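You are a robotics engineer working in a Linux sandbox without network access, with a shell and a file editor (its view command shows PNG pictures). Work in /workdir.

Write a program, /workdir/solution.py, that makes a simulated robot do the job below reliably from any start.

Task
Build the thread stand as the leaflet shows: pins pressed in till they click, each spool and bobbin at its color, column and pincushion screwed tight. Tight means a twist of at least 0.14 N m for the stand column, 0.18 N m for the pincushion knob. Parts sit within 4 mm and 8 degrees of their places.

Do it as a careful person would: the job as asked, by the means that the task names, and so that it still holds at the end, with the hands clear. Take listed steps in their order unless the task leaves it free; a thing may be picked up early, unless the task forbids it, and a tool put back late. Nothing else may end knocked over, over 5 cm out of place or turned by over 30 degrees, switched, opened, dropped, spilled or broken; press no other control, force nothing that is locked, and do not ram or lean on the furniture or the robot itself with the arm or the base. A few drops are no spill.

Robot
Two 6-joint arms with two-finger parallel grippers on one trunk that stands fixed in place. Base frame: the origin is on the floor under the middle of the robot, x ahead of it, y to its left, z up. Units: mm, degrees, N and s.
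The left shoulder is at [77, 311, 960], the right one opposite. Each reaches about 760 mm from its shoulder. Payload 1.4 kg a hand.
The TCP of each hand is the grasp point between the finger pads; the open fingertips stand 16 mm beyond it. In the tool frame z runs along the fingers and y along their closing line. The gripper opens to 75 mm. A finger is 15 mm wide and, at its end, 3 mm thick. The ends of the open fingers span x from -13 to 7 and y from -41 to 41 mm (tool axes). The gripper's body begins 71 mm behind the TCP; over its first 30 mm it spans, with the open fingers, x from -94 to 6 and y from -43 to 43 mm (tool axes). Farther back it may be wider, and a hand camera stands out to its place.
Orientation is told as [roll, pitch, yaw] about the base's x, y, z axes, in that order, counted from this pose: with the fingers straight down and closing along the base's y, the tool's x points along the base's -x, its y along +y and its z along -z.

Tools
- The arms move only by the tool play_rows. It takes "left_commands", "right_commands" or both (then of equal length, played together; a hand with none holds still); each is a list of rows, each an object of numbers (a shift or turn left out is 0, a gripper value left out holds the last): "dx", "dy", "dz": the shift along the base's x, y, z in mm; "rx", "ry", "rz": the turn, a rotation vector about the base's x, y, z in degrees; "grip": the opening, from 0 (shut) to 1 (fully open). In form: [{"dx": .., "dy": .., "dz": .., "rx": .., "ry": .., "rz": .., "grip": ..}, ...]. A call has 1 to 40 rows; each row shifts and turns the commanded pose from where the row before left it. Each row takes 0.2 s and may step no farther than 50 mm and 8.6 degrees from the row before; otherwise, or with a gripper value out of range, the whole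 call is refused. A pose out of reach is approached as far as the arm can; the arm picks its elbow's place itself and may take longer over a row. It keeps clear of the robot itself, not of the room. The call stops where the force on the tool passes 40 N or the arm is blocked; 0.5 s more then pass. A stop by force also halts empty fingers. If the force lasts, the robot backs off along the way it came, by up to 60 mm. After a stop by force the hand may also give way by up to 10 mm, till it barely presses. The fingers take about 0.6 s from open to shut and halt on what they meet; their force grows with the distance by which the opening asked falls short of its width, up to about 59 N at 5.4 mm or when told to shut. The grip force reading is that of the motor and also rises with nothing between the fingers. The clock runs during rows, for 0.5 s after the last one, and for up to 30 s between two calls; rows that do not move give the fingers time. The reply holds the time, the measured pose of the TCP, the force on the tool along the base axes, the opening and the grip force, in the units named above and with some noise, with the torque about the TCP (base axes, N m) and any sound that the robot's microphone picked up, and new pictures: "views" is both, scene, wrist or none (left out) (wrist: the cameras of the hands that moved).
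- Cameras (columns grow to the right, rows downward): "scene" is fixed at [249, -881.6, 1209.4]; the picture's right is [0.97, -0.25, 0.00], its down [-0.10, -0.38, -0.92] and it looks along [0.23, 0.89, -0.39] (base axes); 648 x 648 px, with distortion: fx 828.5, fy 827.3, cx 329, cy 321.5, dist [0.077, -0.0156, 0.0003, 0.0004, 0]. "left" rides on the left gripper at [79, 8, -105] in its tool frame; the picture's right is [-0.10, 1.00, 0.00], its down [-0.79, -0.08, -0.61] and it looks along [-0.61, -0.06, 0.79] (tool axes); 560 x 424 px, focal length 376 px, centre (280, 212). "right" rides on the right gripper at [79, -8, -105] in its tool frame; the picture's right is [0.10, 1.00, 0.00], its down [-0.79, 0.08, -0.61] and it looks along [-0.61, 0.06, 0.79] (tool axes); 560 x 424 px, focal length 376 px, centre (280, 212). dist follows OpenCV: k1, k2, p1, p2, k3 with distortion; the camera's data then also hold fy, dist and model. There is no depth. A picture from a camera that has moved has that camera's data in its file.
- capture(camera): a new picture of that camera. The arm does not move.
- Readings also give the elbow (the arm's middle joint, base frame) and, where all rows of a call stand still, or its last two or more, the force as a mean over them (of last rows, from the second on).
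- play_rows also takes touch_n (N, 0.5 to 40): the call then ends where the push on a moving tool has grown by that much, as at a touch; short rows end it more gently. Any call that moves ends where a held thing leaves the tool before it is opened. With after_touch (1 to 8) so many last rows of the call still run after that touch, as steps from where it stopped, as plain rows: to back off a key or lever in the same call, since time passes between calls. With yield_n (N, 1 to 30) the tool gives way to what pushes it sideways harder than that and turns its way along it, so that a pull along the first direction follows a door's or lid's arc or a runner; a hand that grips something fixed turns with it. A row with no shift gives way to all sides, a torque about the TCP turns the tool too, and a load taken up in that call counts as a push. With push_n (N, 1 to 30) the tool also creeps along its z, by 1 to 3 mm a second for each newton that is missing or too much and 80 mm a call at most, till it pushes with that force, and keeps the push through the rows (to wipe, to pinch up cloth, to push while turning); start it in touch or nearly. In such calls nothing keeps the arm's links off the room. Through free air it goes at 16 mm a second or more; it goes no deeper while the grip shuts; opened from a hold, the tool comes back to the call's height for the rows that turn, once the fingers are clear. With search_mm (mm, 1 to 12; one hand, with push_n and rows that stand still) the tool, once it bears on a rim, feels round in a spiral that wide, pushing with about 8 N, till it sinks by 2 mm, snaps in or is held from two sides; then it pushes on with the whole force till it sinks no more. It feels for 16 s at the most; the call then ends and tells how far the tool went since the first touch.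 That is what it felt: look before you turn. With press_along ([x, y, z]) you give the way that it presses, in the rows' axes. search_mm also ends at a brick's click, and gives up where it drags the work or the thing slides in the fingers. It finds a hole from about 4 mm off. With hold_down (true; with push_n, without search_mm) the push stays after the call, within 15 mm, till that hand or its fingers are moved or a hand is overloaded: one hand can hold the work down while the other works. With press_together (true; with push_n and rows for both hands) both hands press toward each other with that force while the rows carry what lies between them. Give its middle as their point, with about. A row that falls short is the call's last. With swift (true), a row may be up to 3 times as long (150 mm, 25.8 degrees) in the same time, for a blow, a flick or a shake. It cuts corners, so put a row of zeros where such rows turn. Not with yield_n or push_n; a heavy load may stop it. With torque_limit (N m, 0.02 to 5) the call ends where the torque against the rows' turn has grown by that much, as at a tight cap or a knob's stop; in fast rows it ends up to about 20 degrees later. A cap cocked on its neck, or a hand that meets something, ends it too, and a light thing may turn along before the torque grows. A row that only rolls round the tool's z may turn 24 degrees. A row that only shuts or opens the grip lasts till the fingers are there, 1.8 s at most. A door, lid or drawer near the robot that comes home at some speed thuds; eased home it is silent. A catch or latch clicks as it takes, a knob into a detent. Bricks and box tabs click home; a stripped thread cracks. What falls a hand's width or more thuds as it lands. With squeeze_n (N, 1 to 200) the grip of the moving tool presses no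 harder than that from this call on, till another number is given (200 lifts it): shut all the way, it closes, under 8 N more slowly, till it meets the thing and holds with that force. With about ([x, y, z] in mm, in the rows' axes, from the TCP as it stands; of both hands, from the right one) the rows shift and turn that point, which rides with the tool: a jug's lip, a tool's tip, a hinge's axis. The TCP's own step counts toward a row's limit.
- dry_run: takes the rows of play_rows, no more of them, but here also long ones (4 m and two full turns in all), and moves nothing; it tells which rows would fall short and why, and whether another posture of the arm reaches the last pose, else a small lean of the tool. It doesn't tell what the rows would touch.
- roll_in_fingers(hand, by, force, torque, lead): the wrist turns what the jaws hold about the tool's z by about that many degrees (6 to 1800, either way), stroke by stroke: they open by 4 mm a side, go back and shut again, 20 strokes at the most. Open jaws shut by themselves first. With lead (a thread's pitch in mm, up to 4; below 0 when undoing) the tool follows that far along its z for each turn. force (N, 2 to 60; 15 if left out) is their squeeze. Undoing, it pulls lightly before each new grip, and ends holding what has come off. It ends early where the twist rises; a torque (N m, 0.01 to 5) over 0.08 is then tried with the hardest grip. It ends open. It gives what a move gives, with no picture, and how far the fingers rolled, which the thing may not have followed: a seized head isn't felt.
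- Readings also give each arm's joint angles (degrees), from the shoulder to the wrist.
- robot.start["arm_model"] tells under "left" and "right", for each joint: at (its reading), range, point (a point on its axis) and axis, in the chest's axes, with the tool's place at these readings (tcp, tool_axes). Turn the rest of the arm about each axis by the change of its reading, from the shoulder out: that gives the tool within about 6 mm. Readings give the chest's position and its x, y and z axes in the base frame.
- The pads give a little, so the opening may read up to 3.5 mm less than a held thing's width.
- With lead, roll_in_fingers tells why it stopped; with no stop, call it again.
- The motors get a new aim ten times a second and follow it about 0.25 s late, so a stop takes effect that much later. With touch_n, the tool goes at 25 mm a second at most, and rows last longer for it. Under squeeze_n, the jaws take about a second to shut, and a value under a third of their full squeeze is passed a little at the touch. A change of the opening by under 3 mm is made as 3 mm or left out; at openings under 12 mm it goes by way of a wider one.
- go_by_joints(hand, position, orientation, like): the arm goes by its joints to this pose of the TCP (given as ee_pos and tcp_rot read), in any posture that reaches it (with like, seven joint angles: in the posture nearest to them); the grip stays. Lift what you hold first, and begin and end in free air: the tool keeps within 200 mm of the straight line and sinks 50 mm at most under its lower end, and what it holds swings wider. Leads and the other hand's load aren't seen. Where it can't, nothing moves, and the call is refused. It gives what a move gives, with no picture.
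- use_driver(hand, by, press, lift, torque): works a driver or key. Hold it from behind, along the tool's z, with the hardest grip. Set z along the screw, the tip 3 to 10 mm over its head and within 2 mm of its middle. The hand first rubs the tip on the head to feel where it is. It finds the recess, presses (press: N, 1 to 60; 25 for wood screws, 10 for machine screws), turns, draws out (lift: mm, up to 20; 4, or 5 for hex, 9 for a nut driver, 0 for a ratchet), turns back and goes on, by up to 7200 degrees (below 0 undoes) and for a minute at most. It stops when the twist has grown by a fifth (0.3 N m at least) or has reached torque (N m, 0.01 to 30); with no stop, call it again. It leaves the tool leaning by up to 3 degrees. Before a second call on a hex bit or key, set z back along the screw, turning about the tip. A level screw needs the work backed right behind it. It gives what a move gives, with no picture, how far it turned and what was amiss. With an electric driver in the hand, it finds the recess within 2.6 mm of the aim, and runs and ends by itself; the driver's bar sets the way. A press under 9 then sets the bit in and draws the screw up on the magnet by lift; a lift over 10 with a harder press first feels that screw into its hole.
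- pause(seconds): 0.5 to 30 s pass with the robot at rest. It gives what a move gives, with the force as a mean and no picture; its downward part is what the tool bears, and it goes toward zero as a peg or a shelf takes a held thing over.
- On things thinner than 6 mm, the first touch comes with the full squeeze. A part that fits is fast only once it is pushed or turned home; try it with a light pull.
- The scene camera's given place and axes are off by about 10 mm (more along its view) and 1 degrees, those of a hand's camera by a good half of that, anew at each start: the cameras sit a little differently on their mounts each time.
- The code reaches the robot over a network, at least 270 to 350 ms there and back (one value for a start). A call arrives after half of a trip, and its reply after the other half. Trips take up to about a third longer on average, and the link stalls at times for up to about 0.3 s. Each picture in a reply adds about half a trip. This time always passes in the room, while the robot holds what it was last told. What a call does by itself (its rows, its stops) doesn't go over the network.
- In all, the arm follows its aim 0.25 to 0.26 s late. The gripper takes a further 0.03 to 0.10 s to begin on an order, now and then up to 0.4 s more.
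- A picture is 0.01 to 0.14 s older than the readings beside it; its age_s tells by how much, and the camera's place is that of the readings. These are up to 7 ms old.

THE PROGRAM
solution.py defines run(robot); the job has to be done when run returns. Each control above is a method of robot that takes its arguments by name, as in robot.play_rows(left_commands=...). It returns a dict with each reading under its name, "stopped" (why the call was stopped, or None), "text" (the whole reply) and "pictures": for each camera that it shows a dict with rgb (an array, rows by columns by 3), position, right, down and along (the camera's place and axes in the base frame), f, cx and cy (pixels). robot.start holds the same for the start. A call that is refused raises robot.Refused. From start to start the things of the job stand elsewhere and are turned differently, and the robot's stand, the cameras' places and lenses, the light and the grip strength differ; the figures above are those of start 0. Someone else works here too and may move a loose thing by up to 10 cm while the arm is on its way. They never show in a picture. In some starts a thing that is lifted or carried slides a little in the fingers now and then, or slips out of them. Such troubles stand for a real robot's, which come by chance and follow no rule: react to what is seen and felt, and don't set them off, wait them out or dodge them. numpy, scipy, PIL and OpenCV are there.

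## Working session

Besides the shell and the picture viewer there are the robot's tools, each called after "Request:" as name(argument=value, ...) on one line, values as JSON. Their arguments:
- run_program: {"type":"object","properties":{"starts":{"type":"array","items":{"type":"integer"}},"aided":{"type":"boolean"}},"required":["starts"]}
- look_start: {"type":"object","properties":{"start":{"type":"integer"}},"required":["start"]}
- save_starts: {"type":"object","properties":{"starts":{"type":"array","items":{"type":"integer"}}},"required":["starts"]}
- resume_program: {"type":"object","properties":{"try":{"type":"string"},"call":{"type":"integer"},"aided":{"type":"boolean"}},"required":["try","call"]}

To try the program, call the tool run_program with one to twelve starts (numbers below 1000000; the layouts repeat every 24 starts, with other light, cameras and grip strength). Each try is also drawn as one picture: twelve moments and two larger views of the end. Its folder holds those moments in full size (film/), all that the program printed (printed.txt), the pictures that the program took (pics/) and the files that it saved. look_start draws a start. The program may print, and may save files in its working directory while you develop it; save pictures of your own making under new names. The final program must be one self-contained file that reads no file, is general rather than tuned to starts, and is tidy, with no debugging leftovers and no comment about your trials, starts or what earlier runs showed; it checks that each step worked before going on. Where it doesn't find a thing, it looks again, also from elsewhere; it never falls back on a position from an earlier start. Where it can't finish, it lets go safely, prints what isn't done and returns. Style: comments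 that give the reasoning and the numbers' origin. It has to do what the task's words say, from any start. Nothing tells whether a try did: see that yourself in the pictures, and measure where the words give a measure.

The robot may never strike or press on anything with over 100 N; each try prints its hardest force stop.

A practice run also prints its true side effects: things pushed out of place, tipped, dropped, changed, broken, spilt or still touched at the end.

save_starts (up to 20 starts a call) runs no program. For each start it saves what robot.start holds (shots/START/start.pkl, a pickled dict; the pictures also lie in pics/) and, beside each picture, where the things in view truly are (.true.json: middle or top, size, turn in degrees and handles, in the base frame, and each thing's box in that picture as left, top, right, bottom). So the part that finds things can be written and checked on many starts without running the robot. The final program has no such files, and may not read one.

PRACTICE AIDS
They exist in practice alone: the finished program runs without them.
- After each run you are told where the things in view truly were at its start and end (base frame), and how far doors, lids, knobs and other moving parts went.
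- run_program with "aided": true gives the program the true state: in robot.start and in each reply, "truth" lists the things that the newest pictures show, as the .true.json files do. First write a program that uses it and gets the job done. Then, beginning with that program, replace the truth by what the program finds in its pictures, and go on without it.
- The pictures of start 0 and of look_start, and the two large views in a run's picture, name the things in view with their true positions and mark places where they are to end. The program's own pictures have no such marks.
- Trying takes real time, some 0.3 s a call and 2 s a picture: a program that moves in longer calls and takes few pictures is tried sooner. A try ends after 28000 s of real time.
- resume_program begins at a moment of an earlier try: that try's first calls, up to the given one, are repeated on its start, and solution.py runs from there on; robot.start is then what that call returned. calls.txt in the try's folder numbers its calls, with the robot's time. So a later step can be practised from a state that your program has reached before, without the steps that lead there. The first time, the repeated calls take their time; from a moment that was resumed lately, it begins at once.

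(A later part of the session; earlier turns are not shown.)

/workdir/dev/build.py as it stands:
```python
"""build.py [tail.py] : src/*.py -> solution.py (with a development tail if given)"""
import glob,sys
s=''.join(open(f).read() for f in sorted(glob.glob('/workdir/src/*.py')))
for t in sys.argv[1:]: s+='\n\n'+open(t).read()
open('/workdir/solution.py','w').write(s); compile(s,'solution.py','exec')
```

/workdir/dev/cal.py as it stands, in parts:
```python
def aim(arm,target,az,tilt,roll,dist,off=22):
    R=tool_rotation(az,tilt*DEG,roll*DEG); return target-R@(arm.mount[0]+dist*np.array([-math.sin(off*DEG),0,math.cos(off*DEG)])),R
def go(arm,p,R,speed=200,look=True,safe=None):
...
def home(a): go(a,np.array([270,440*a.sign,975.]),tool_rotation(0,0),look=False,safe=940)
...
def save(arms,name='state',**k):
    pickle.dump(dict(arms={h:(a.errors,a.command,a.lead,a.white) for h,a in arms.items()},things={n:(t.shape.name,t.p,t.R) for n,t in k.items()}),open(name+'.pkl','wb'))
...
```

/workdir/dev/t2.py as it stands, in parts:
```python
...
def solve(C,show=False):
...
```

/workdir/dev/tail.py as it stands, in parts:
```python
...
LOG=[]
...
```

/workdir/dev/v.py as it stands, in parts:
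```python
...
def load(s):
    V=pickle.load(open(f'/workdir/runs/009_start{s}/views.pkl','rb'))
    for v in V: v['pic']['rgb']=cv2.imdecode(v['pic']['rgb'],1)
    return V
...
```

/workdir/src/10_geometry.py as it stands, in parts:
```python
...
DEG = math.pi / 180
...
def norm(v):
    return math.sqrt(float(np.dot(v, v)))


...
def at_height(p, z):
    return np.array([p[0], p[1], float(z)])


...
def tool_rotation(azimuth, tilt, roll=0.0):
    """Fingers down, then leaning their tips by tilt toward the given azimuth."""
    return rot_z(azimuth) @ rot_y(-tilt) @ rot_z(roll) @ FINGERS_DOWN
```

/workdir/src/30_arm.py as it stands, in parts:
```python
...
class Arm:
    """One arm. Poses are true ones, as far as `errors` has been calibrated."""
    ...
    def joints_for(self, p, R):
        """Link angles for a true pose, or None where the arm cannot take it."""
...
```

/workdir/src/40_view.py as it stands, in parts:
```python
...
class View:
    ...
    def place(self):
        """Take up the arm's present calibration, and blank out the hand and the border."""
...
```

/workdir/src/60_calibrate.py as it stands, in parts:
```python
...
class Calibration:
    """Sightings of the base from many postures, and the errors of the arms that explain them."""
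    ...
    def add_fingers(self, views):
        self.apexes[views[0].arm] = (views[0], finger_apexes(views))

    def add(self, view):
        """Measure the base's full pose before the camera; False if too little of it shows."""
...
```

View /workdir/start0/pics/000_scene.png

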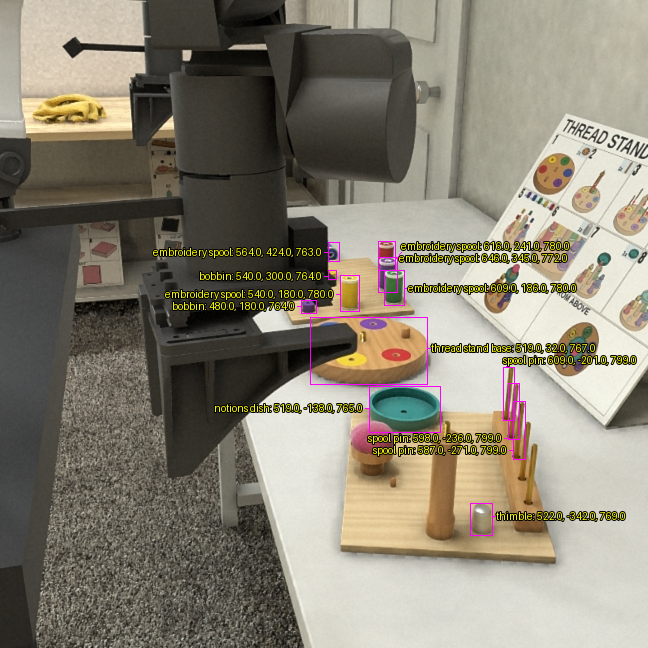

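```bash
cd /workdir && python - <<'E'
import pickle,numpy as np
for s in range(24):
    st=pickle.load(open(f'shots/{s}/start.pkl','rb'))
    print(s,st['left_ee_pos'],st['left_tcp_rot'],st['right_ee_pos'],st['right_tcp_rot'],st['chest position'] if 'chest position' in st else '')
print(st.keys())
E
python dev/alltruth.py | cut -c1-200
```

```text
0 [263.9, 463.6, 968.5] [0.0, 0.5, 0.7] [262.0, -461.2, 970.0] [0.3, 0.7, -0.7] [0.1, 0.0, 959.9]
1 [245.4, 484.3, 1023.5] [0.2, 0.2, 0.9] [277.1, -439.3, 967.7] [-0.4, 1.0, -0.6] [0.1, 0.0, 960.2]
2 [304.0, 253.5, 970.4] [-0.4, -0.3, -0.3] [289.1, -415.9, 965.4] [-0.2, 1.4, -0.6] [0.1, 0.0, 960.1]
3 [305.5, 128.7, 973.1] [-1.0, 0.1, -1.0] [314.9, -103.4, 972.0] [0.6, 0.3, 0.7] [0.2, 0.1, 960.0]
4 [275.0, 442.3, 1000.4] [0.4, 0.8, 0.9] [248.5, -483.2, 969.5] [0.3, 0.5, -0.7] [-0.2, -0.0, 960.0]
5 [262.7, 460.7, 970.9] [-0.3, 0.6, 0.6] [261.5, -461.7, 999.1] [-0.5, 0.6, -0.8] [0.1, 0.0, 960.2]
6 [246.8, 481.1, 968.4] [0.0, 0.4, 0.6] [278.1, -443.0, 969.3] [0.1, 0.8, -0.5] [-0.1, -0.1, 960.1]
7 [315.3, 236.7, 1005.1] [-0.1, 0.0, -0.9] [284.3, -425.5, 967.9] [-0.2, 1.1, -0.7] [-0.0, -0.1, 960.0]
8 [258.2, 470.0, 991.7] [0.3, 0.7, 0.8] [308.2, -125.9, 971.6] [-0.2, -0.1, 1.1] [-0.1, 0.1, 959.9]
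9 [266.8, 454.3, 968.1] [-0.3, 1.2, 0.8] [290.4, -162.0, 1003.5] [0.7, 0.2, 0.8] [0.0, -0.1, 959.9]
10 [316.1, 240.5, 971.2] [0.6, -0.4, -0.6] [316.3, -93.2, 972.2] [0.5, 0.8, 0.8] [-0.2, -0.1, 960.0]
11 [350.5, 234.0, 970.7] [-0.1, 0.1, -0.6] [275.1, -443.1, 968.0] [-0.6, 0.9, -0.9] [0.0, -0.1, 960.1]
12 [222.0, 506.3, 967.4] [0.0, 0.3, 0.6] [293.3, -414.5, 1005.2] [-0.6, 1.0, -0.9] [0.1, 0.2, 959.9]
13 [280.8, 181.5, 1001.1] [-0.2, -0.3, -0.7] [290.1, -414.9, 969.6] [0.0, 1.2, -0.9] [-0.1, 0.2, 960.0]
14 [204.9, 508.9, 1015.8] [0.1, 0.4, 0.8] [297.7, -400.4, 971.1] [-0.4, 1.4, -0.6] [-0.1, 0.1, 959.9]
15 [273.8, 439.2, 962.6] [0.0, 1.3, 0.7] [246.4, -481.0, 969.0] [0.0, 0.3, -0.7] [0.0, 0.1, 960.0]
16 [247.4, 483.5, 968.9] [0.5, 0.2, 0.7] [309.9, -121.7, 972.1] [-0.1, -0.2, 1.1] [-0.0, -0.0, 960.1]
17 [256.1, 467.6, 1004.3] [0.7, 0.5, 0.8] [304.2, -133.3, 971.3] [0.7, 0.2, 0.8] [0.0, 0.1, 960.2]
18 [303.7, 135.7, 972.2] [-0.7, 0.0, -0.7] [309.6, -119.0, 996.2] [0.7, 0.4, 0.7] [-0.1, 0.0, 960.0]
19 [337.8, 203.5, 971.4] [-0.4, 0.1, -0.4] [282.7, -424.6, 968.9] [-0.1, 1.4, -0.7] [-0.1, 0.1, 959.9]
20 [218.6, 506.4, 993.2] [1.0, 0.1, 0.9] [294.4, -409.6, 969.5] [-0.1, 1.0, -0.5] [0.1, 0.0, 960.1]
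21 [256.0, 470.6, 1026.2] [0.4, -0.2, 0.6] [319.9, -93.8, 972.1] [0.1, -0.5, 1.1] [-0.1, 0.1, 959.9]
22 [224.7, 506.8, 1013.7] [0.4, 0.4, 0.6] [290.3, -415.2, 1004.2] [-0.4, 1.4, -0.6] [0.2, -0.1, 960.2]
23 [306.2, 133.8, 973.6] [-0.9, -0.1, -0.4] [320.7, -93.4, 972.2] [-0.1, -0.6, 1.0] [-0.1, 0.0, 960.1]
dict_keys(['stopped', 'text', 'time_s', 'left_ee_pos', 'left_tcp_rot', 'left_contact_force', 'left_torque', 'left_gripper_width', 'left_grasp_force', 'left_joint angles', 'left_elbow', 'right_ee_pos', 'right_tcp_rot', 'right_contact_force', 'right_torque', 'right_gripper_width', 'right_grasp_force', 'right_joint angles', 'right_elbow', 'chest position', 'chest axes', 'pictures', 'arm_model'])
{'spool pin', 'embroidery spool', 'notions dish', 'bobbin', 'thimble', 'stand column', 'thread stand base'}
 0 B:519,32,767 t0     Col:-                 Cu:-                 D:519,-138,765 t0   T:522,-342,769 t0    P3: [ 609 -201]..[ 587 -271]
 1 B:490,71,767 t0     Col:-                 Cu:-                 D:375,-133,765 t0   T:418,-293,769 t0    P3: [ 514 -120]..[ 525 -194]
 2 B:512,116,767 t0    Col:-                 Cu:-                 D:400,-56,765 t0    T:363,-266,769 t0    P3: [482 -76]..[ 482 -150]
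 3 B:535,5,767 t0      Col:-                 Cu:-                 D:330,-185,765 t0   T:455,-279,769 t0    P3: [ 489 -169]..[ 487 -243]
 4 B:504,-28,767 t0    Col:-                 Cu:-                 D:408,-191,765 t0   T:523,-404,758 t94   P3: [ 493 -216]..[ 490 -289]
 5 B:620,9,767 t0      Col:-                 Cu:-                 D:448,-151,765 t0   T:544,-374,769 t0    P3: [ 568 -191]..[ 565 -265]
 6 B:552,80,767 t0     Col:-                 Cu:-                 D:450,-120,765 t0   T:388,-312,769 t0    P4: [ 527 -130]..[ 522 -241]
 7 B:561,56,767 t0     Col:-                 Cu:-                 D:380,-105,765 t0   T:482,-108,769 t0    P3: [ 522 -123]..[ 526 -196]
 8 B:525,-6,767 t0     Col:-                 Cu:-                 D:348,-143,765 t0   T:453,-187,769 t0    P3: [ 480 -187]..[ 473 -261]
 9 B:588,-52,767 t0    Col:-                 Cu:-                 D:365,-427,764 t11  T:347,-191,758 t94   P3: [ 533 -232]..[ 533 -306]
10 B:510,95,767 t0     Col:-                 Cu:-                 D:383,-100,765 t0   T:508,-288,758 t94   P4: [472 -85]..[ 486 -195]
11 B:490,59,767 t0     Col:-                 Cu:-                 D:322,-110,765 t0   T:435,-311,769 t0    P3: [ 477 -134]..[ 474 -208]
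12 B:587,143,767 t0    Col:-                 Cu:-                 D:382,-43,765 t0    T:487,-174,769 t0    P3: [527 -85]..[ 516 -158]
13 B:439,111,767 t0    Col:-                 Cu:-                 D:368,-122,765 t0   T:445,-231,769 t0    P3: [482 -98]..[ 485 -172]
14 B:528,148,767 t0    Col:-                 Cu:-                 D:410,-51,765 t0    T:557,-186,761 t0    P3: [512 -46]..[ 515 -120]
15 B:617,-32,767 t0    Col:495,-393,812 t0   Cu:-                 D:438,-184,765 t0   T:549,-411,769 t0    P2: [ 571 -334]..[ 572 -371]
16 B:506,51,767 t0     Col:-                 Cu:-                 D:316,-83,765 t12   T:488,-304,769 t0    P3: [ 482 -126]..[ 482 -200]
17 B:514,9,767 t0      Col:-                 Cu:-                 D:344,-173,765 t0   T:459,-287,769 t0    P3: [ 503 -192]..[ 496 -266]
18 B:480,23,767 t0     Col:-                 Cu:-                 D:363,-157,765 t0   T:443,-321,769 t0    P3: [ 473 -171]..[ 473 -245]
19 B:461,71,767 t0     Col:-                 Cu:-                 D:354,-116,765 t0   T:453,-121,769 t0    P3: [ 504 -141]..[ 480 -249]
20 B:489,112,767 t0    Col:-                 Cu:-                 D:374,-63,765 t0    T:466,-146,769 t0    P3: [516 -66]..[ 523 -139]
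21 B:498,-9,767 t0     Col:-                 Cu:-                 D:309,-208,764 t10  T:449,-177,769 t0    P3: [ 482 -176]..[ 482 -250]
22 B:518,125,767 t0    Col:-                 Cu:-                 D:471,-38,765 t0    T:420,-240,769 t0    P3: [552 -65]..[ 556 -139]
23 B:511,38,767 t0     Col:-                 Cu:-                 D:318,-122,762 t7   T:-                  P4: [ 442 -185]..[ 455 -296]
0 S 646,345 540,180 609,186 564,424(t90) 616,241 | b 502,237 540,300 522,343 451,285 480,180
1 S 576,344 490,230 550,230 579,399 550,290 | b 430,290 492,309 479,457 440,383 444,242
2 S 484,433 429,313 505,274 461,518(t90) 503,334 | b 372,339 420,405 411,517 382,391 345,232(t90)
3 S 480,296 412,180 472,176 549,338 476,236 | b 356,244 420,300 382,341 360,304 352,184
4 S 549,282 426,162 529,124 513,338 518,203 | b 380,190 447,295 359,375 363,234 366,148
5 S 648,288 525,214 629,185 593,422 589,233 | b 480,240 516,337 495,421 454,321 492,167
6 S 550,350 494,240 557,475 516,302 | b 430,290 490,350 466,425 430,329 417,201
7 S 607,331(t90) 466,228 554,242 542,464(t90) 504,277 | b 415,296 490,397 481,447(t27) 467,358 422,243
8 S 500,300 440,180 500,180 547,399 556,240(t90) | b 381,219 421,274 381,420 354,301 368,142(t30)
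9 S 588,256 452,164 525,147 573,370 548,188 | b 395,226(t33) 482,274 406,332(t90) 417,267 445,94
10 S 480,394 409,280 536,276(t90) 544,500 496,343 | b 355,346 420,400 361,438 352,394 342,312
11 S 512,350 423,258 476,240 573,416(t90) 502,288 | b 382,284 454,371 390,472 388,320 351,236
12 S 550,400 497,299 618,262(t90) 576,475 521,354 | b 452,320 490,400 406,446 430,400 460,243(t33)
13 S 546,390 440,293 535,269 516,438 519,339 | b 425,345 492,386 424,476 414,421 350,287
14 S 562,449 465,321 565,329 566,537 503,383 | b 408,368(t38) 481,460 421,534 426,467 410,298(t38)
15 S 606,236 528,140 626,139 592,282 598,187 | b 487,175 546,236 473,269 486,235 470,91
16 S 571,383(t90) 426,227 486,223 525,465(t90) 471,284 | b 413,299 449,374 380,470 406,350 358,265
17 S 575,361(t90) 437,204 500,180 457,423 529,223 | b 352,254 437,336 523,423 370,320 380,180
18 S 500,300 440,180 568,182(t90) 476,369 459,230 | b 380,240 440,300 416,345 355,305 392,178
19 S 575,372(t90) 460,236 514,227 504,472 500,290 | b 380,290 427,319 359,406 411,365 380,230
20 S 609,401(t90) 490,280 550,280 544,483 541,342 | b 406,337 490,400 470,488 430,400 384,308(t90)
21 S 546,312 427,175 522,199 518,419(t90) 500,240 | b 380,240 440,300 408,355 380,313 380,180
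22 S 595,435 526,300 611,286 573,509 600,340 | b 490,352 549,445 474,524 495,397 480,280
23 S 500,300 449,168 500,180 541,415 506,252 | b 380,240 399,310 380,360 361,326 362,151
[]
```

```bash
cd /workdir && cat > dev/x2.py <<'E'
OVERVIEWS=[(280,400,980,-30,15),(400,400,920,60,15),(400,300,980,60,15),(340,300,980,30,15),(460,200,920,-30,15),(280,200,980,30,15),(280,100,980,30,15),(230,100,980,0,15)]
@dev
def run(robot):
    arms={h:Arm(robot,h) for h in('left','right')}; C=Calibration(list(arms.values()))
    for a in arms.values(): home(a)
    for a in arms.values():
        s=a.sign; mine=[]
        for x,y,z,az,t in OVERVIEWS:
            w=go(a,np.array([x,y*s,z*1.]),tool_rotation(az*s*DEG,t*DEG),speed=250)
            if w: mine.append(w); LOG[-1]['tag']='over'
        C.add_fingers(mine); C.solve()
        for w in mine: w.place(); print(C.add(w),end=' ')
        C.solve()
        b=at_height(C.base.p,770); az0=math.atan2(b[1]-a.root[1],b[0]-a.root[0])
        for az,t,r in ((0,0,0),(30,25,-45),(30,20,20),(0,35,0),(-30,20,-20),(-30,25,45)):
            for dist in range(280,520,20):
                p,R=aim(a,b,az0+az*DEG,t,r,dist); p[2]=max(p[2],910)
                if a.joints_for(p,R) is not None: break
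            w=go(a,p,R,speed=250)
            if w: mine.append(w); LOG[-1]['tag']='base'; print(C.add(w),end=' ')
        print('miss',C.solve(),a.reply['time_s']); home(a)
    save(arms,base=C.base)
E
python dev/build.py dev/tail.py dev/cal.py dev/x2.py
```

```text
(no output)
```

Request:
run_program(starts=[0,1,2,3,4,5,6,7,8,9,10,11], aided=true)

```text
start 0: the program ran to its end; ended at 101 s after 30 calls; force stops 0; side effects: none; picture: runs/027_start0/film.png
truly, at the start (base frame, mm): thread stand base middle [519.0, 32.0, 767.0], turned 90.0 degrees; embroidery spool middle [646.0, 345.0, 772.0], turned -174.0 degrees; bobbin middle [502.0, 237.0, 764.0], turned 46.0 degrees; embroidery spool middle [540.0, 180.0, 780.0], turned 90.0 degrees; bobbin middle [540.0, 300.0, 764.0], turned 90.0 degrees; embroidery spool middle [609.0, 186.0, 780.0], turned 144.0 degrees; bobbin middle [522.0, 343.0, 764.0], turned 87.0 degrees; embroidery spool middle [564.0, 424.0, 763.0], turned -175.0 degrees; bobbin middle [451.0, 285.0, 764.0], turned 88.0 degrees; embroidery spool middle [616.0, 241.0, 780.0], turned 177.0 degrees; bobbin middle [480.0, 180.0, 764.0], turned 90.0 degrees; notions dish middle [519.0, -138.0, 765.0], turned -131.0 degrees; thimble middle [522.0, -342.0, 769.0], turned -97.0 degrees; spool pin middle [609.0, -201.0, 799.0], turned 73.0 degrees; spool pin middle [598.0, -236.0, 799.0], turned 73.0 degrees; spool pin middle [587.0, -271.0, 799.0], turned 73.0 degrees
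truly, at the end (base frame, mm): thread stand base middle [519.0, 32.0, 767.0], turned 90.0 degrees; embroidery spool middle [646.0, 345.0, 772.0], turned -174.0 degrees; bobbin middle [502.0, 237.0, 764.0], turned 46.0 degrees; embroidery spool middle [540.0, 180.0, 780.0], turned 90.0 degrees; bobbin middle [540.0, 300.0, 764.0], turned 90.0 degrees; embroidery spool middle [609.0, 186.0, 780.0], turned 144.0 degrees; embroidery spool middle [564.0, 424.0, 763.0], turned -175.0 degrees; bobbin middle [451.0, 285.0, 764.0], turned 88.0 degrees; embroidery spool middle [616.0, 241.0, 780.0], turned 177.0 degrees; bobbin middle [480.0, 180.0, 764.0], turned 90.0 degrees; notions dish middle [519.0, -138.0, 765.0], turned -131.0 degrees; thimble middle [522.0, -342.0, 769.0], turned -97.0 degrees; spool pin middle [609.0, -201.0, 799.0], turned 73.0 degrees; spool pin middle [598.0, -236.0, 799.0], turned 73.0 degrees; spool pin middle [587.0, -271.0, 799.0], turned 73.0 degrees; spool pin middle [576.0, -306.0, 799.0], turned 73.0 degrees

start 1: the program ran to its end; ended at 103 s after 30 calls; force stops 0; side effects: none; picture: runs/027_start1/film.png
truly, at the start (base frame, mm): thread stand base middle [490.0, 71.0, 767.0], turned 91.0 degrees; embroidery spool middle [576.0, 344.0, 780.0], turned -72.0 degrees; bobbin middle [430.0, 290.0, 764.0], turned 90.0 degrees; embroidery spool middle [490.0, 230.0, 780.0], turned 90.0 degrees; bobbin middle [492.0, 309.0, 764.0], turned 75.0 degrees; embroidery spool middle [550.0, 230.0, 780.0], turned 90.0 degrees; bobbin middle [479.0, 457.0, 756.0], turned -75.0 degrees; embroidery spool middle [579.0, 399.0, 780.0], turned 58.0 degrees; bobbin middle [440.0, 383.0, 764.0], turned 170.0 degrees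; embroidery spool middle [550.0, 290.0, 780.0], turned 90.0 degrees; bobbin middle [444.0, 242.0, 764.0], turned -64.0 degrees; notions dish middle [375.0, -133.0, 765.0], turned -71.0 degrees; thimble middle [418.0, -293.0, 769.0], turned 155.0 degrees; spool pin middle [514.0, -120.0, 799.0], turned 98.0 degrees; spool pin middle [519.0, -157.0, 799.0], turned 98.0 degrees; spool pin middle [525.0, -194.0, 799.0], turned 98.0 degrees
truly, at the end (base frame, mm): thread stand base middle [490.0, 71.0, 767.0], turned 91.0 degrees; embroidery spool middle [576.0, 344.0, 780.0], turned -72.0 degrees; bobbin middle [430.0, 290.0, 764.0], turned 90.0 degrees; embroidery spool middle [490.0, 230.0, 780.0], turned 90.0 degrees; bobbin middle [492.0, 309.0, 764.0], turned 75.0 degrees; embroidery spool middle [550.0, 230.0, 780.0], turned 90.0 degrees; bobbin middle [479.0, 457.0, 756.0], turned -75.0 degrees; embroidery spool middle [579.0, 399.0, 780.0], turned 58.0 degrees; bobbin middle [440.0, 383.0, 764.0], turned 170.0 degrees; embroidery spool middle [550.0, 290.0, 780.0], turned 90.0 degrees; bobbin middle [444.0, 242.0, 764.0], turned -64.0 degrees; notions dish middle [375.0, -133.0, 765.0], turned -71.0 degrees; thimble middle [418.0, -293.0, 769.0], turned 155.0 degrees; spool pin middle [514.0, -120.0, 799.0], turned 98.0 degrees; spool pin middle [519.0, -157.0, 799.0], turned 98.0 degrees; spool pin middle [525.0, -194.0, 799.0], turned 98.0 degrees

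start 2: the program ran to its end; ended at 93 s after 28 calls; force stops 0; side effects: none; picture: runs/027_start2/film.png
truly, at the start (base frame, mm): thread stand base middle [512.0, 116.0, 767.0], turned -98.0 degrees; embroidery spool middle [484.0, 433.0, 780.0], turned -135.0 degrees; bobbin middle [372.0, 339.0, 764.0], turned -40.0 degrees; embroidery spool middle [429.0, 313.0, 780.0], turned 66.0 degrees; bobbin middle [420.0, 405.0, 764.0], turned -159.0 degrees; embroidery spool middle [505.0, 274.0, 780.0], turned 92.0 degrees; bobbin middle [411.0, 517.0, 756.0], turned 166.0 degrees; embroidery spool middle [461.0, 518.0, 763.0], turned -176.0 degrees; bobbin middle [382.0, 391.0, 764.0], turned 92.0 degrees; embroidery spool middle [503.0, 334.0, 780.0], turned 92.0 degrees; bobbin middle [345.0, 232.0, 760.0], turned -49.0 degrees; notions dish middle [400.0, -56.0, 765.0], turned -49.0 degrees; thimble middle [363.0, -266.0, 769.0], turned -5.0 degrees; spool pin middle [482.0, -76.0, 799.0], turned 90.0 degrees; spool pin middle [482.0, -113.0, 799.0], turned 90.0 degrees; spool pin middle [482.0, -150.0, 799.0], turned 90.0 degrees
truly, at the end (base frame, mm): thread stand base middle [512.0, 116.0, 767.0], turned -98.0 degrees; embroidery spool middle [484.0, 433.0, 780.0], turned -135.0 degrees; bobbin middle [372.0, 339.0, 764.0], turned -40.0 degrees; embroidery spool middle [429.0, 313.0, 780.0], turned 66.0 degrees; bobbin middle [420.0, 405.0, 764.0], turned -159.0 degrees; embroidery spool middle [505.0, 274.0, 780.0], turned 92.0 degrees; bobbin middle [411.0, 517.0, 756.0], turned 166.0 degrees; embroidery spool middle [461.0, 518.0, 763.0], turned -176.0 degrees; bobbin middle [382.0, 391.0, 764.0], turned 92.0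 degrees; embroidery spool middle [503.0, 334.0, 780.0], turned 92.0 degrees; bobbin middle [345.0, 232.0, 760.0], turned -49.0 degrees; notions dish middle [400.0, -56.0, 765.0], turned -49.0 degrees; thimble middle [363.0, -266.0, 769.0], turned -5.0 degrees; spool pin middle [482.0, -76.0, 799.0], turned 90.0 degrees; spool pin middle [482.0, -113.0, 799.0], turned 90.0 degrees; spool pin middle [482.0, -150.0, 799.0], turned 90.0 degrees

start 3: the program ran to its end; ended at 105 s after 30 calls; force stops 0; side effects: none; picture: runs/027_start3/film.png
truly, at the start (base frame, mm): thread stand base middle [535.0, 5.0, 767.0], turned -95.0 degrees; embroidery spool middle [480.0, 296.0, 780.0], turned 86.0 degrees; bobbin middle [356.0, 244.0, 764.0], turned 86.0 degrees; embroidery spool middle [412.0, 180.0, 780.0], turned 86.0 degrees; bobbin middle [420.0, 300.0, 764.0], turned 86.0 degrees; embroidery spool middle [472.0, 176.0, 780.0], turned 86.0 degrees; bobbin middle [382.0, 341.0, 764.0], turned 7.0 degrees; embroidery spool middle [549.0, 338.0, 772.0], turned 16.0 degrees; bobbin middle [360.0, 304.0, 764.0], turned 86.0 degrees; embroidery spool middle [476.0, 236.0, 780.0], turned 86.0 degrees; bobbin middle [352.0, 184.0, 764.0], turned 86.0 degrees; notions dish middle [330.0, -185.0, 765.0], turned 4.0 degrees; thimble middle [455.0, -279.0, 769.0], turned -140.0 degrees; spool pin middle [489.0, -169.0, 799.0], turned 89.0 degrees; spool pin middle [488.0, -206.0, 799.0], turned 89.0 degrees; spool pin middle [487.0, -243.0, 799.0], turned 89.0 degrees
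truly, at the end (base frame, mm): thread stand base middle [535.0, 5.0, 767.0], turned -95.0 degrees; embroidery spool middle [472.0, 176.0, 780.0], turned 86.0 degrees; notions dish middle [330.0, -185.0, 765.0], turned 4.0 degrees; thimble middle [455.0, -279.0, 769.0], turned -140.0 degrees; spool pin middle [489.0, -169.0, 799.0], turned 89.0 degrees; spool pin middle [488.0, -206.0, 799.0], turned 89.0 degrees; spool pin middle [487.0, -243.0, 799.0], turned 89.0 degrees; spool pin middle [486.0, -280.0, 799.0], turned 89.0 degrees; spool pin middle [486.0, -317.0, 799.0], turned 89.0 degrees; stand column middle [408.0, -336.0, 812.0], turned 89.0 degrees; pincushion knob middle [333.0, -283.0, 783.0], turned -154.0 degrees; spool board middle [418.0, 270.0, 754.0], turned -94.0 degrees; pin board middle [415.0, -241.0, 764.0], turned -91.0 degrees

start 4: the program ran to its end; ended at 103 s after 30 calls; force stops 0; side effects: none; picture: runs/027_start4/film.png
truly, at the start (base frame, mm): thread stand base middle [504.0, -28.0, 767.0], turned -103.0 degrees; embroidery spool middle [549.0, 282.0, 772.0], turned -156.0 degrees; bobbin middle [380.0, 190.0, 764.0], turned 90.0 degrees; embroidery spool middle [426.0, 162.0, 780.0], turned 132.0 degrees; bobbin middle [447.0, 295.0, 764.0], turned -79.0 degrees; embroidery spool middle [529.0, 124.0, 780.0], turned -52.0 degrees; bobbin middle [359.0, 375.0, 756.0], turned 152.0 degrees; embroidery spool middle [513.0, 338.0, 780.0], turned -113.0 degrees; bobbin middle [363.0, 234.0, 764.0], turned -124.0 degrees; embroidery spool middle [518.0, 203.0, 780.0], turned 123.0 degrees; bobbin middle [366.0, 148.0, 764.0], turned -173.0 degrees; notions dish middle [408.0, -191.0, 765.0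], turned -73.0 degrees; thimble middle [523.0, -404.0, 758.0], turned 114.0 degrees; spool pin middle [493.0, -216.0, 799.0], turned 87.0 degrees; spool pin middle [492.0, -252.0, 799.0], turned 87.0 degrees; spool pin middle [490.0, -289.0, 799.0], turned 87.0 degrees
truly, at the end (base frame, mm): thread stand base middle [504.0, -28.0, 767.0], turned -103.0 degrees; embroidery spool middle [549.0, 282.0, 772.0], turned -156.0 degrees; bobbin middle [380.0, 190.0, 764.0], turned 90.0 degrees; embroidery spool middle [426.0, 162.0, 780.0], turned 132.0 degrees; bobbin middle [447.0, 295.0, 764.0], turned -79.0 degrees; embroidery spool middle [529.0, 124.0, 780.0], turned -52.0 degrees; bobbin middle [359.0, 375.0, 756.0], turned 152.0 degrees; embroidery spool middle [513.0, 338.0, 780.0], turned -113.0 degrees; bobbin middle [363.0, 234.0, 764.0], turned -124.0 degrees; embroidery spool middle [518.0, 203.0, 780.0], turned 123.0 degrees; bobbin middle [366.0, 148.0, 764.0], turned -173.0 degrees; notions dish middle [408.0, -191.0, 765.0], turned -73.0 degrees; thimble middle [523.0, -404.0, 758.0], turned 114.0 degrees; spool pin middle [493.0, -216.0, 799.0], turned 87.0 degrees; spool pin middle [492.0, -252.0, 799.0], turned 87.0 degrees; spool pin middle [490.0, -289.0, 799.0], turned 87.0 degrees

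start 5: the program ran to its end; ended at 82 s after 26 calls; force stops 0; side effects: none; picture: runs/027_start5/film.png
truly, at the start (base frame, mm): thread stand base middle [620.0, 9.0, 767.0], turned 16.0 degrees; embroidery spool middle [648.0, 288.0, 772.0], turned 16.0 degrees; bobbin middle [480.0, 240.0, 764.0], turned 90.0 degrees; embroidery spool middle [525.0, 214.0, 780.0], turned 135.0 degrees; bobbin middle [516.0, 337.0, 764.0], turned 100.0 degrees; embroidery spool middle [629.0, 185.0, 780.0], turned -37.0 degrees; bobbin middle [495.0, 421.0, 756.0], turned 83.0 degrees; embroidery spool middle [593.0, 422.0, 772.0], turned -53.0 degrees; bobbin middle [454.0, 321.0, 764.0], turned 72.0 degrees; embroidery spool middle [589.0, 233.0, 780.0], turned 16.0 degrees; bobbin middle [492.0, 167.0, 764.0], turned 34.0 degrees; notions dish middle [448.0, -151.0, 765.0], turned -131.0 degrees; thimble middle [544.0, -374.0, 769.0], turned 179.0 degrees; spool pin middle [568.0, -191.0, 799.0], turned 88.0 degrees; spool pin middle [566.0, -228.0, 799.0], turned 88.0 degrees; spool pin middle [565.0, -265.0, 799.0], turned 88.0 degrees
truly, at the end (base frame, mm): thread stand base middle [620.0, 9.0, 767.0], turned 16.0 degrees; embroidery spool middle [648.0, 288.0, 772.0], turned 16.0 degrees; bobbin middle [480.0, 240.0, 764.0], turned 90.0 degrees; embroidery spool middle [525.0, 214.0, 780.0], turned 135.0 degrees; bobbin middle [516.0, 337.0, 764.0], turned 100.0 degrees; embroidery spool middle [629.0, 185.0, 780.0], turned -37.0 degrees; bobbin middle [495.0, 421.0, 756.0], turned 83.0 degrees; embroidery spool middle [593.0, 422.0, 772.0], turned -53.0 degrees; bobbin middle [454.0, 321.0, 764.0], turned 72.0 degrees; embroidery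 spool middle [589.0, 233.0, 780.0], turned 16.0 degrees; bobbin middle [492.0, 167.0, 764.0], turned 34.0 degrees; notions dish middle [448.0, -151.0, 765.0], turned -131.0 degrees; thimble middle [544.0, -374.0, 769.0], turned 179.0 degrees; spool pin middle [568.0, -191.0, 799.0], turned 88.0 degrees; spool pin middle [566.0, -228.0, 799.0], turned 88.0 degrees; spool pin middle [565.0, -265.0, 799.0], turned 88.0 degrees

start 6: the program ran to its end; ended at 94 s after 28 calls; force stops 0; side effects: none; picture: runs/027_start6/film.png
truly, at the start (base frame, mm): thread stand base middle [552.0, 80.0, 767.0], turned -164.0 degrees; embroidery spool middle [550.0, 350.0, 780.0], turned 90.0 degrees; bobbin middle [430.0, 290.0, 764.0], turned 90.0 degrees; embroidery spool middle [494.0, 240.0, 780.0], turned -33.0 degrees; bobbin middle [490.0, 350.0, 764.0], turned 90.0 degrees; bobbin middle [466.0, 425.0, 764.0], turned -136.0 degrees; embroidery spool middle [557.0, 475.0, 772.0], turned 117.0 degrees; bobbin middle [430.0, 329.0, 764.0], turned -57.0 degrees; embroidery spool middle [516.0, 302.0, 780.0], turned -142.0 degrees; bobbin middle [417.0, 201.0, 764.0], turned 117.0 degrees; notions dish middle [450.0, -120.0, 765.0], turned 61.0 degrees; thimble middle [388.0, -312.0, 769.0], turned -51.0 degrees; spool pin middle [527.0, -130.0, 799.0], turned 87.0 degrees; spool pin middle [525.0, -167.0, 799.0], turned 87.0 degrees; spool pin middle [524.0, -204.0, 799.0], turned 87.0 degrees; spool pin middle [522.0, -241.0, 799.0], turned 87.0 degrees
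truly, at the end (base frame, mm): thread stand base middle [552.0, 80.0, 767.0], turned -164.0 degrees; embroidery spool middle [550.0, 350.0, 780.0], turned 90.0 degrees; bobbin middle [430.0, 290.0, 764.0], turned 90.0 degrees; embroidery spool middle [494.0, 240.0, 780.0], turned -33.0 degrees; bobbin middle [490.0, 350.0, 764.0], turned 90.0 degrees; embroidery spool middle [607.0, 222.0, 763.0], turned 87.0 degrees; bobbin middle [466.0, 425.0, 764.0], turned -136.0 degrees; embroidery spool middle [557.0, 475.0, 772.0], turned 117.0 degrees; bobbin middle [430.0, 329.0, 764.0], turned -57.0 degrees; embroidery spool middle [516.0, 302.0, 780.0], turned -142.0 degrees; bobbin middle [417.0, 201.0, 764.0], turned 117.0 degrees; notions dish middle [450.0, -120.0, 765.0], turned 61.0 degrees; thimble middle [388.0, -312.0, 769.0], turned -51.0 degrees; spool pin middle [527.0, -130.0, 799.0], turned 87.0 degrees; spool pin middle [525.0, -167.0, 799.0], turned 87.0 degrees; spool pin middle [524.0, -204.0, 799.0], turned 87.0 degrees

start 7: the program ran to its end; ended at 94 s after 28 calls; force stops 0; side effects: none; picture: runs/027_start7/film.png
truly, at the start (base frame, mm): thread stand base middle [561.0, 56.0, 767.0], turned 58.0 degrees; embroidery spool middle [607.0, 331.0, 763.0], turned 78.0 degrees; bobbin middle [415.0, 296.0, 764.0], turned 82.0 degrees; embroidery spool middle [466.0, 228.0, 780.0], turned 82.0 degrees; bobbin middle [490.0, 397.0, 764.0], turned 48.0 degrees; embroidery spool middle [554.0, 242.0, 780.0], turned 152.0 degrees; bobbin middle [481.0, 447.0, 760.0], turned -144.0 degrees; embroidery spool middle [542.0, 464.0, 763.0], turned -9.0 degrees; bobbin middle [467.0, 358.0, 764.0], turned -72.0 degrees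; embroidery spool middle [504.0, 277.0, 780.0], turned -106.0 degrees; bobbin middle [422.0, 243.0, 764.0], turned -103.0 degrees; notions dish middle [380.0, -105.0, 765.0], turned 179.0 degrees; thimble middle [482.0, -108.0, 769.0], turned -164.0 degrees; spool pin middle [522.0, -123.0, 799.0], turned 93.0 degrees; spool pin middle [524.0, -159.0, 799.0], turned 93.0 degrees; spool pin middle [526.0, -196.0, 799.0], turned 93.0 degrees
truly, at the end (base frame, mm): thread stand base middle [561.0, 56.0, 767.0], turned 58.0 degrees; embroidery spool middle [607.0, 331.0, 763.0], turned 78.0 degrees; bobbin middle [415.0, 296.0, 764.0], turned 82.0 degrees; embroidery spool middle [466.0, 228.0, 780.0], turned 82.0 degrees; bobbin middle [490.0, 397.0, 764.0], turned 48.0 degrees; embroidery spool middle [554.0, 242.0, 780.0], turned 152.0 degrees; bobbin middle [481.0, 447.0, 760.0], turned -144.0 degrees; embroidery spool middle [542.0, 464.0, 763.0], turned -9.0 degrees; bobbin middle [467.0, 358.0, 764.0], turned -72.0 degrees; embroidery spool middle [504.0, 277.0, 780.0], turned -106.0 degrees; bobbin middle [422.0, 243.0, 764.0], turned -103.0 degrees; notions dish middle [380.0, -105.0, 765.0], turned 179.0 degrees; thimble middle [482.0, -108.0, 769.0], turned -164.0 degrees; spool pin middle [522.0, -123.0, 799.0], turned 93.0 degrees; spool pin middle [524.0, -159.0, 799.0], turned 93.0 degrees; spool pin middle [526.0, -196.0, 799.0], turned 93.0 degrees

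start 8: the program ran to its end; ended at 103 s after 30 calls; force stops 0; side effects: none; picture: runs/027_start8/film.png
truly, at the start (base frame, mm): thread stand base middle [525.0, -6.0, 767.0], turned -164.0 degrees; embroidery spool middle [500.0, 300.0, 780.0], turned 90.0 degrees; bobbin middle [381.0, 219.0, 764.0], turned -18.0 degrees; embroidery spool middle [440.0, 180.0, 780.0], turned 90.0 degrees; bobbin middle [421.0, 274.0, 764.0], turned 163.0 degrees; embroidery spool middle [500.0, 180.0, 780.0], turned 90.0 degrees; bobbin middle [381.0, 420.0, 756.0], turned -42.0 degrees; embroidery spool middle [547.0, 399.0, 772.0], turned -112.0 degrees; bobbin middle [354.0, 301.0, 764.0], turned 60.0 degrees; embroidery spool middle [556.0, 240.0, 763.0], turned 91.0 degrees; bobbin middle [368.0, 142.0, 760.0], turned -37.0 degrees; notions dish middle [348.0, -143.0, 765.0], turned 53.0 degrees; thimble middle [453.0, -187.0, 769.0], turned 16.0 degrees; spool pin middle [480.0, -187.0, 799.0], turned 85.0 degrees; spool pin middle [476.0, -224.0, 799.0], turned 85.0 degrees; spool pin middle [473.0, -261.0, 799.0], turned 85.0 degrees
truly, at the end (base frame, mm): thread stand base middle [525.0, -6.0, 767.0], turned -164.0 degrees; embroidery spool middle [500.0, 300.0, 780.0], turned 90.0 degrees; bobbin middle [381.0, 219.0, 764.0], turned -18.0 degrees; embroidery spool middle [440.0, 180.0, 780.0], turned 90.0 degrees; bobbin middle [421.0, 274.0, 764.0], turned 163.0 degrees; embroidery spool middle [500.0, 180.0, 780.0], turned 90.0 degrees; bobbin middle [381.0, 420.0, 756.0], turned -42.0 degrees; embroidery spool middle [547.0, 399.0, 772.0], turned -112.0 degrees; bobbin middle [354.0, 301.0, 764.0], turned 60.0 degrees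; embroidery spool middle [556.0, 240.0, 763.0], turned 91.0 degrees; bobbin middle [368.0, 142.0, 760.0], turned -37.0 degrees; notions dish middle [348.0, -143.0, 765.0], turned 53.0 degrees; thimble middle [453.0, -187.0, 769.0], turned 16.0 degrees; spool pin middle [480.0, -187.0, 799.0], turned 85.0 degrees; spool pin middle [476.0, -224.0, 799.0], turned 85.0 degrees; spool pin middle [473.0, -261.0, 799.0], turned 85.0 degrees

start 9: the program ran to its end; ended at 30 s after 10 calls; force stops 0; side effects: none; picture: runs/027_start9/film.png
truly, at the start (base frame, mm): thread stand base middle [588.0, -52.0, 767.0], turned -93.0 degrees; embroidery spool middle [588.0, 256.0, 780.0], turned -79.0 degrees; bobbin middle [395.0, 226.0, 760.0], turned -92.0 degrees; embroidery spool middle [452.0, 164.0, 780.0], turned -106.0 degrees; bobbin middle [482.0, 274.0, 764.0], turned 31.0 degrees; embroidery spool middle [525.0, 147.0, 780.0], turned -172.0 degrees; bobbin middle [406.0, 332.0, 760.0], turned 78.0 degrees; embroidery spool middle [573.0, 370.0, 772.0], turned -142.0 degrees; bobbin middle [417.0, 267.0, 764.0], turned -67.0 degrees; embroidery spool middle [548.0, 188.0, 780.0], turned 79.0 degrees; bobbin middle [445.0, 94.0, 756.0], turned -93.0 degrees; notions dish middle [365.0, -427.0, 764.0], turned -97.0 degrees; thimble middle [347.0, -191.0, 758.0], turned 86.0 degrees; spool pin middle [533.0, -232.0, 799.0], turned 90.0 degrees; spool pin middle [533.0, -269.0, 799.0], turned 90.0 degrees; spool pin middle [533.0, -306.0, 799.0], turned 90.0 degrees
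truly, at the end (base frame, mm): thread stand base middle [588.0, -52.0, 767.0], turned -93.0 degrees; embroidery spool middle [588.0, 256.0, 780.0], turned -79.0 degrees; bobbin middle [395.0, 226.0, 760.0], turned -92.0 degrees; embroidery spool middle [452.0, 164.0, 780.0], turned -106.0 degrees; bobbin middle [482.0, 274.0, 764.0], turned 31.0 degrees; embroidery spool middle [525.0, 147.0, 780.0], turned -172.0 degrees; bobbin middle [406.0, 332.0, 760.0], turned 78.0 degrees; embroidery spool middle [573.0, 370.0, 772.0], turned -142.0 degrees; bobbin middle [417.0, 267.0, 764.0], turned -67.0 degrees; embroidery spool middle [548.0, 188.0, 780.0], turned 79.0 degrees; bobbin middle [445.0, 94.0, 756.0], turned -93.0 degrees; notions dish middle [365.0, -427.0, 764.0], turned -97.0 degrees; thimble middle [347.0, -191.0, 758.0], turned 86.0 degrees; spool pin middle [533.0, -232.0, 799.0], turned 90.0 degrees; spool pin middle [533.0, -269.0, 799.0], turned 90.0 degrees; spool pin middle [533.0, -306.0, 799.0], turned 90.0 degrees

start 10: the program ran to its end; ended at 95 s after 28 calls; force stops 0; side effects: none; picture: runs/027_start10/film.png
truly, at the start (base frame, mm): thread stand base middle [510.0, 95.0, 767.0], turned -74.0 degrees; embroidery spool middle [480.0, 394.0, 780.0], turned 85.0 degrees; bobbin middle [355.0, 346.0, 764.0], turned 85.0 degrees; embroidery spool middle [409.0, 280.0, 780.0], turned 85.0 degrees; bobbin middle [420.0, 400.0, 764.0], turned 85.0 degrees; embroidery spool middle [536.0, 276.0, 764.0], turned -99.0 degrees; bobbin middle [361.0, 438.0, 764.0], turned 135.0 degrees; embroidery spool middle [544.0, 500.0, 772.0], turned -145.0 degrees; bobbin middle [352.0, 394.0, 764.0], turned -144.0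 degrees; embroidery spool middle [496.0, 343.0, 780.0], turned 20.0 degrees; bobbin middle [342.0, 312.0, 764.0], turned -175.0 degrees; notions dish middle [383.0, -100.0, 765.0], turned -174.0 degrees; thimble middle [508.0, -288.0, 758.0], turned 17.0 degrees; spool pin middle [472.0, -85.0, 799.0], turned 98.0 degrees; spool pin middle [476.0, -121.0, 799.0], turned 98.0 degrees; spool pin middle [481.0, -158.0, 799.0], turned 98.0 degrees
truly, at the end (base frame, mm): thread stand base middle [510.0, 95.0, 767.0], turned -74.0 degrees; embroidery spool middle [480.0, 394.0, 780.0], turned 85.0 degrees; bobbin middle [355.0, 346.0, 764.0], turned 85.0 degrees; embroidery spool middle [409.0, 280.0, 780.0], turned 85.0 degrees; bobbin middle [420.0, 400.0, 764.0], turned 85.0 degrees; embroidery spool middle [536.0, 276.0, 764.0], turned -99.0 degrees; bobbin middle [361.0, 438.0, 764.0], turned 135.0 degrees; embroidery spool middle [544.0, 500.0, 772.0], turned -145.0 degrees; bobbin middle [352.0, 394.0, 764.0], turned -144.0 degrees; embroidery spool middle [496.0, 343.0, 780.0], turned 20.0 degrees; bobbin middle [342.0, 312.0, 764.0], turned -175.0 degrees; notions dish middle [383.0, -100.0, 765.0], turned -174.0 degrees; thimble middle [508.0, -288.0, 758.0], turned 17.0 degrees; spool pin middle [472.0, -85.0, 799.0], turned 98.0 degrees; spool pin middle [476.0, -121.0, 799.0], turned 98.0 degrees; spool pin middle [481.0, -158.0, 799.0], turned 98.0 degrees

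start 11: the program ran to its end; ended at 104 s after 30 calls; force stops 0; side effects: none; picture: runs/027_start11/film.png
truly, at the start (base frame, mm): thread stand base middle [490.0, 59.0, 767.0], turned 95.0 degrees; embroidery spool middle [512.0, 350.0, 780.0], turned 167.0 degrees; bobbin middle [382.0, 284.0, 764.0], turned 85.0 degrees; embroidery spool middle [423.0, 258.0, 780.0], turned -74.0 degrees; bobbin middle [454.0, 371.0, 764.0], turned 136.0 degrees; embroidery spool middle [476.0, 240.0, 780.0], turned 61.0 degrees; bobbin middle [390.0, 472.0, 756.0], turned 7.0 degrees; embroidery spool middle [573.0, 416.0, 763.0], turned -94.0 degrees; bobbin middle [388.0, 320.0, 764.0], turned 65.0 degrees; embroidery spool middle [502.0, 288.0, 780.0], turned 170.0 degrees; bobbin middle [351.0, 236.0, 764.0], turned 58.0 degrees; notions dish middle [322.0, -110.0, 765.0], turned -162.0 degrees; thimble middle [435.0, -311.0, 769.0], turned -113.0 degrees; spool pin middle [477.0, -134.0, 799.0], turned 88.0 degrees; spool pin middle [475.0, -171.0, 799.0], turned 88.0 degrees; spool pin middle [474.0, -208.0, 799.0], turned 88.0 degrees
truly, at the end (base frame, mm): thread stand base middle [490.0, 59.0, 767.0], turned 95.0 degrees; embroidery spool middle [512.0, 350.0, 780.0], turned 167.0 degrees; bobbin middle [382.0, 284.0, 764.0], turned 85.0 degrees; embroidery spool middle [423.0, 258.0, 780.0], turned -74.0 degrees; bobbin middle [454.0, 371.0, 764.0], turned 136.0 degrees; embroidery spool middle [476.0, 240.0, 780.0], turned 61.0 degrees; bobbin middle [390.0, 472.0, 756.0], turned 7.0 degrees; embroidery spool middle [573.0, 416.0, 763.0], turned -94.0 degrees; bobbin middle [388.0, 320.0, 764.0], turned 65.0 degrees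; embroidery spool middle [502.0, 288.0, 780.0], turned 170.0 degrees; bobbin middle [351.0, 236.0, 764.0], turned 58.0 degrees; notions dish middle [322.0, -110.0, 765.0], turned -162.0 degrees; thimble middle [435.0, -311.0, 769.0], turned -113.0 degrees; spool pin middle [477.0, -134.0, 799.0], turned 88.0 degrees; spool pin middle [475.0, -171.0, 799.0], turned 88.0 degrees; spool pin middle [474.0, -208.0, 799.0], turned 88.0 degrees
```

```bash
cd /workdir && for s in 0 1 2 3 4 5 6 7 8 9 10 11; do echo "== $s"; cat runs/027_start$s/out.txt | sed 's/True/1/g;s/False/0/g' | cut -c1-200 | tail -8; done
```

```text
== 0
0 0 0 0 1 0 1 0 unreachable [ 411.05   75.29 1128.59]
1 1 1 1 1 miss 0.37113948317083967 46.4
0 0 0 0 1 0 1 1 unreachable [ 427.04  -21.46 1128.59]
1 1 1 1 1 miss 0.69176662902693 94.8
real 95 cpu 4
== 1
0 0 0 0 1 1 1 1 unreachable [ 397.45  106.64 1128.59]
1 1 1 1 1 miss 0.3921772899679264 47.1
0 0 0 0 0 0 1 1 unreachable [ 414.32    5.41 1128.59]
1 1 1 1 1 miss 0.5359369571313296 96.5
real 96 cpu 4
== 2
0 0 0 0 1 1 1 1 unreachable [ 403.29  148.51 1128.59]
1 1 1 1 1 miss 0.41500481364806296 47.8
0 0 0 0 0 0 0 0 unreachable [ 421.69   47.17 1128.59]
1 unreachable [ 469.78 -104.73 1071.22]
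1 unreachable [ 286.24  110.28 1073.09]
1 miss 0.439174876387089 86.3
real 87 cpu 4
== 3
0 0 0 0 1 0 1 1 unreachable [ 442.89   58.67 1128.59]
1 1 1 1 1 miss 0.4840012245385223 49.9
0 0 0 0 1 0 1 1 unreachable [ 443.16  -41.97 1128.59]
1 1 1 1 1 miss 0.5574825700467779 99.1
real 97 cpu 4
== 4
0 0 0 0 1 0 1 1 unreachable [ 410.3    27.74 1128.59]
1 1 1 1 1 miss 0.4779602323467703 47.9
0 0 0 0 1 0 1 1 unreachable [ 397.18  -81.01 1128.59]
1 1 1 1 1 miss 0.5902118989361513 97.6
real 94 cpu 4
== 5
1 unreachable [ 423.97  -44.5  1073.09]
1 unreachable [ 538.99  213.73 1071.22]
1 miss 0.3985571457457339 38.1
0 0 0 0 0 0 1 0 unreachable [ 530.54  -35.91 1128.59]
1 unreachable [ 539.19 -195.   1071.22]
1 unreachable [ 415.15   59.02 1073.09]
1 miss 0.4424411904179806 77.2
real 78 cpu 4
== 6
0 0 0 0 1 1 1 1 unreachable [ 446.19  118.77 1128.59]
1 1 1 1 1 miss 0.5092871839374953 47.9
0 0 0 0 0 0 0 0 unreachable [ 457.59   21.81 1128.59]
1 unreachable [ 492.75 -133.59 1071.22]
1 unreachable [ 327.93   96.08 1073.09]
1 miss 0.4995357513737607 87.7
real 87 cpu 4
== 7
0 0 0 0 1 1 1 1 unreachable [ 459.08   95.59 1128.59]
1 1 1 1 1 miss 0.5657873298000446 48.3
0 0 0 0 1 0 1 0 unreachable [ 471.34    5.05 1128.59]
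1 unreachable [ 499.89 -151.7  1071.22]
1 unreachable [ 344.94   84.74 1073.09]
1 miss 0.5694332545929078 88.5
real 86 cpu 4
== 8
0 0 0 0 1 0 1 0 unreachable [ 425.54   47.21 1128.59]
1 1 1 1 1 miss 0.5033360273817176 48.2
0 0 0 0 1 1 1 1 unreachable [ 432.82  -51.74 1128.59]
1 1 1 1 1 miss 0.6719184535242708 96.9
real 92 cpu 4
== 9
  File "solution.py", line 916, in run
    try: f(robot)
         ~^^^^^^^
  File "solution.py", line 1017, in run
    b=at_height(C.base.p,770); az0=math.atan2(b[1]-a.root[1],b[0]-a.root[0])
                ^^^^^^^^
AttributeError: 'NoneType' object has no attribute 'p'
real 28 cpu 1
== 10
0 0 0 0 1 1 1 1 unreachable [ 400.49  135.2  1128.59]
1 1 1 1 1 miss 0.4356824207978053 49.9
0 0 0 0 0 0 0 1 unreachable [ 425.51   36.06 1128.59]
1 unreachable [ 470.31 -116.84 1071.22]
1 unreachable [ 291.47  102.09 1073.09]
1 miss 0.4555320237455849 89.1
real 89 cpu 4
== 11
0 0 0 0 1 1 1 1 unreachable [ 397.89  103.08 1128.59]
1 1 1 1 1 miss 0.42338986650164867 48.3
0 0 0 0 1 0 1 1 unreachable [ 407.83   -4.19 1128.59]
1 1 1 1 1 miss 0.6401620570429373 98.1
real 98 cpu 4
```

```bash
cd /workdir
cat > dev/x2.py <<'E'
OVERVIEWS=[(280,400,980,-30,15),(400,400,920,60,15),(400,300,980,60,15),(340,300,980,30,15),(460,200,920,-30,15),(280,200,980,30,15),(280,100,980,30,15),(230,100,980,0,15)]
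import itertools
@dev
def run(robot):
    arms={h:Arm(robot,h) for h in('left','right')}; C=Calibration(list(arms.values())); views=[]
    for a in arms.values(): home(a)
    for a in arms.values():
        s=a.sign; mine=[]
        for x,y,z,az,t in OVERVIEWS:
            w=go(a,np.array([x,y*s,z*1.]),tool_rotation(az*s*DEG,t*DEG),speed=250)
            if w: mine.append(w); LOG[-1]['tag']='over'
        C.add_fingers(mine); views+=mine; home(a)
    C.solve()
    for w in views: w.place(); print(int(C.add(w)),end='')
    C.solve()
    for a in arms.values():
        b=at_height(C.base.p,770); az0=math.atan2(b[1]-a.root[1],b[0]-a.root[0]); opts=[]
        for az,t,r in itertools.product(range(-45,46,15),(0,15,30,45),(-45,-20,0,20,45)):
            for dist in range(260,460,30):
                p,R=aim(a,b,az0+az*DEG,t,r,dist)
                q=a.joints_for(p,R)
                if q is not None and p[2]>905 and (p+R@a.mount[0])[2]>915: opts.append((q,dist,p,R)); break
        used=[w.motors for w,_,_ in C.sightings if w.arm is a]+[a.q]; chosen=[]
        for k in range(6):
            o=max(opts,key=lambda o:min(norm(o[0]-u) for u in used)/o[1]); used.append(o[0]); chosen.append(o)
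        while chosen:
            o=chosen.pop(int(np.argmin([norm(c[0]-a.q) for c in chosen])))
            w=go(a,o[2],o[3],speed=250); LOG[-1]['tag']='base'; print(o[1],int(C.add(w)),end=' ')
        print(len(opts),'miss',C.solve(),a.reply['time_s']); home(a)
    save(arms,base=C.base)
E
python dev/build.py dev/tail.py dev/cal.py dev/x2.py; python - <<'E'
import pickle
seen={}
for s in range(12):
    for v in pickle.load(open(f'/workdir/runs/027_start{s}/views.pkl','rb')):
        for t in v['truth']:
            if any(k in t['name'] for k in('leaflet','board','base','cushion','column')) or t['name'] not in ('embroidery spool','bobbin','notions dish','thimble','spool pin'): seen[s,t['name']]=t
for (s,n),t in sorted(seen.items()):
    if 'leaflet' in n or s<2 or 'cushion' in n: print(s,n,t['centre'],t['size'],t['yaw'],t['tilt'],t['foot_top_z'])
E
```

```text
0 stand column [485.0, -339.0, 812.0] [25.0, 25.0, 109.0] 73.0 0 [758.0, 867.0]
0 thread stand base [519.0, 32.0, 767.0] [164.0, 164.0, 35.0] 90.0 0 [750.0, 785.0]
1 thread stand base [490.0, 71.0, 767.0] [164.0, 164.0, 35.0] 91.0 0 [750.0, 785.0]
```

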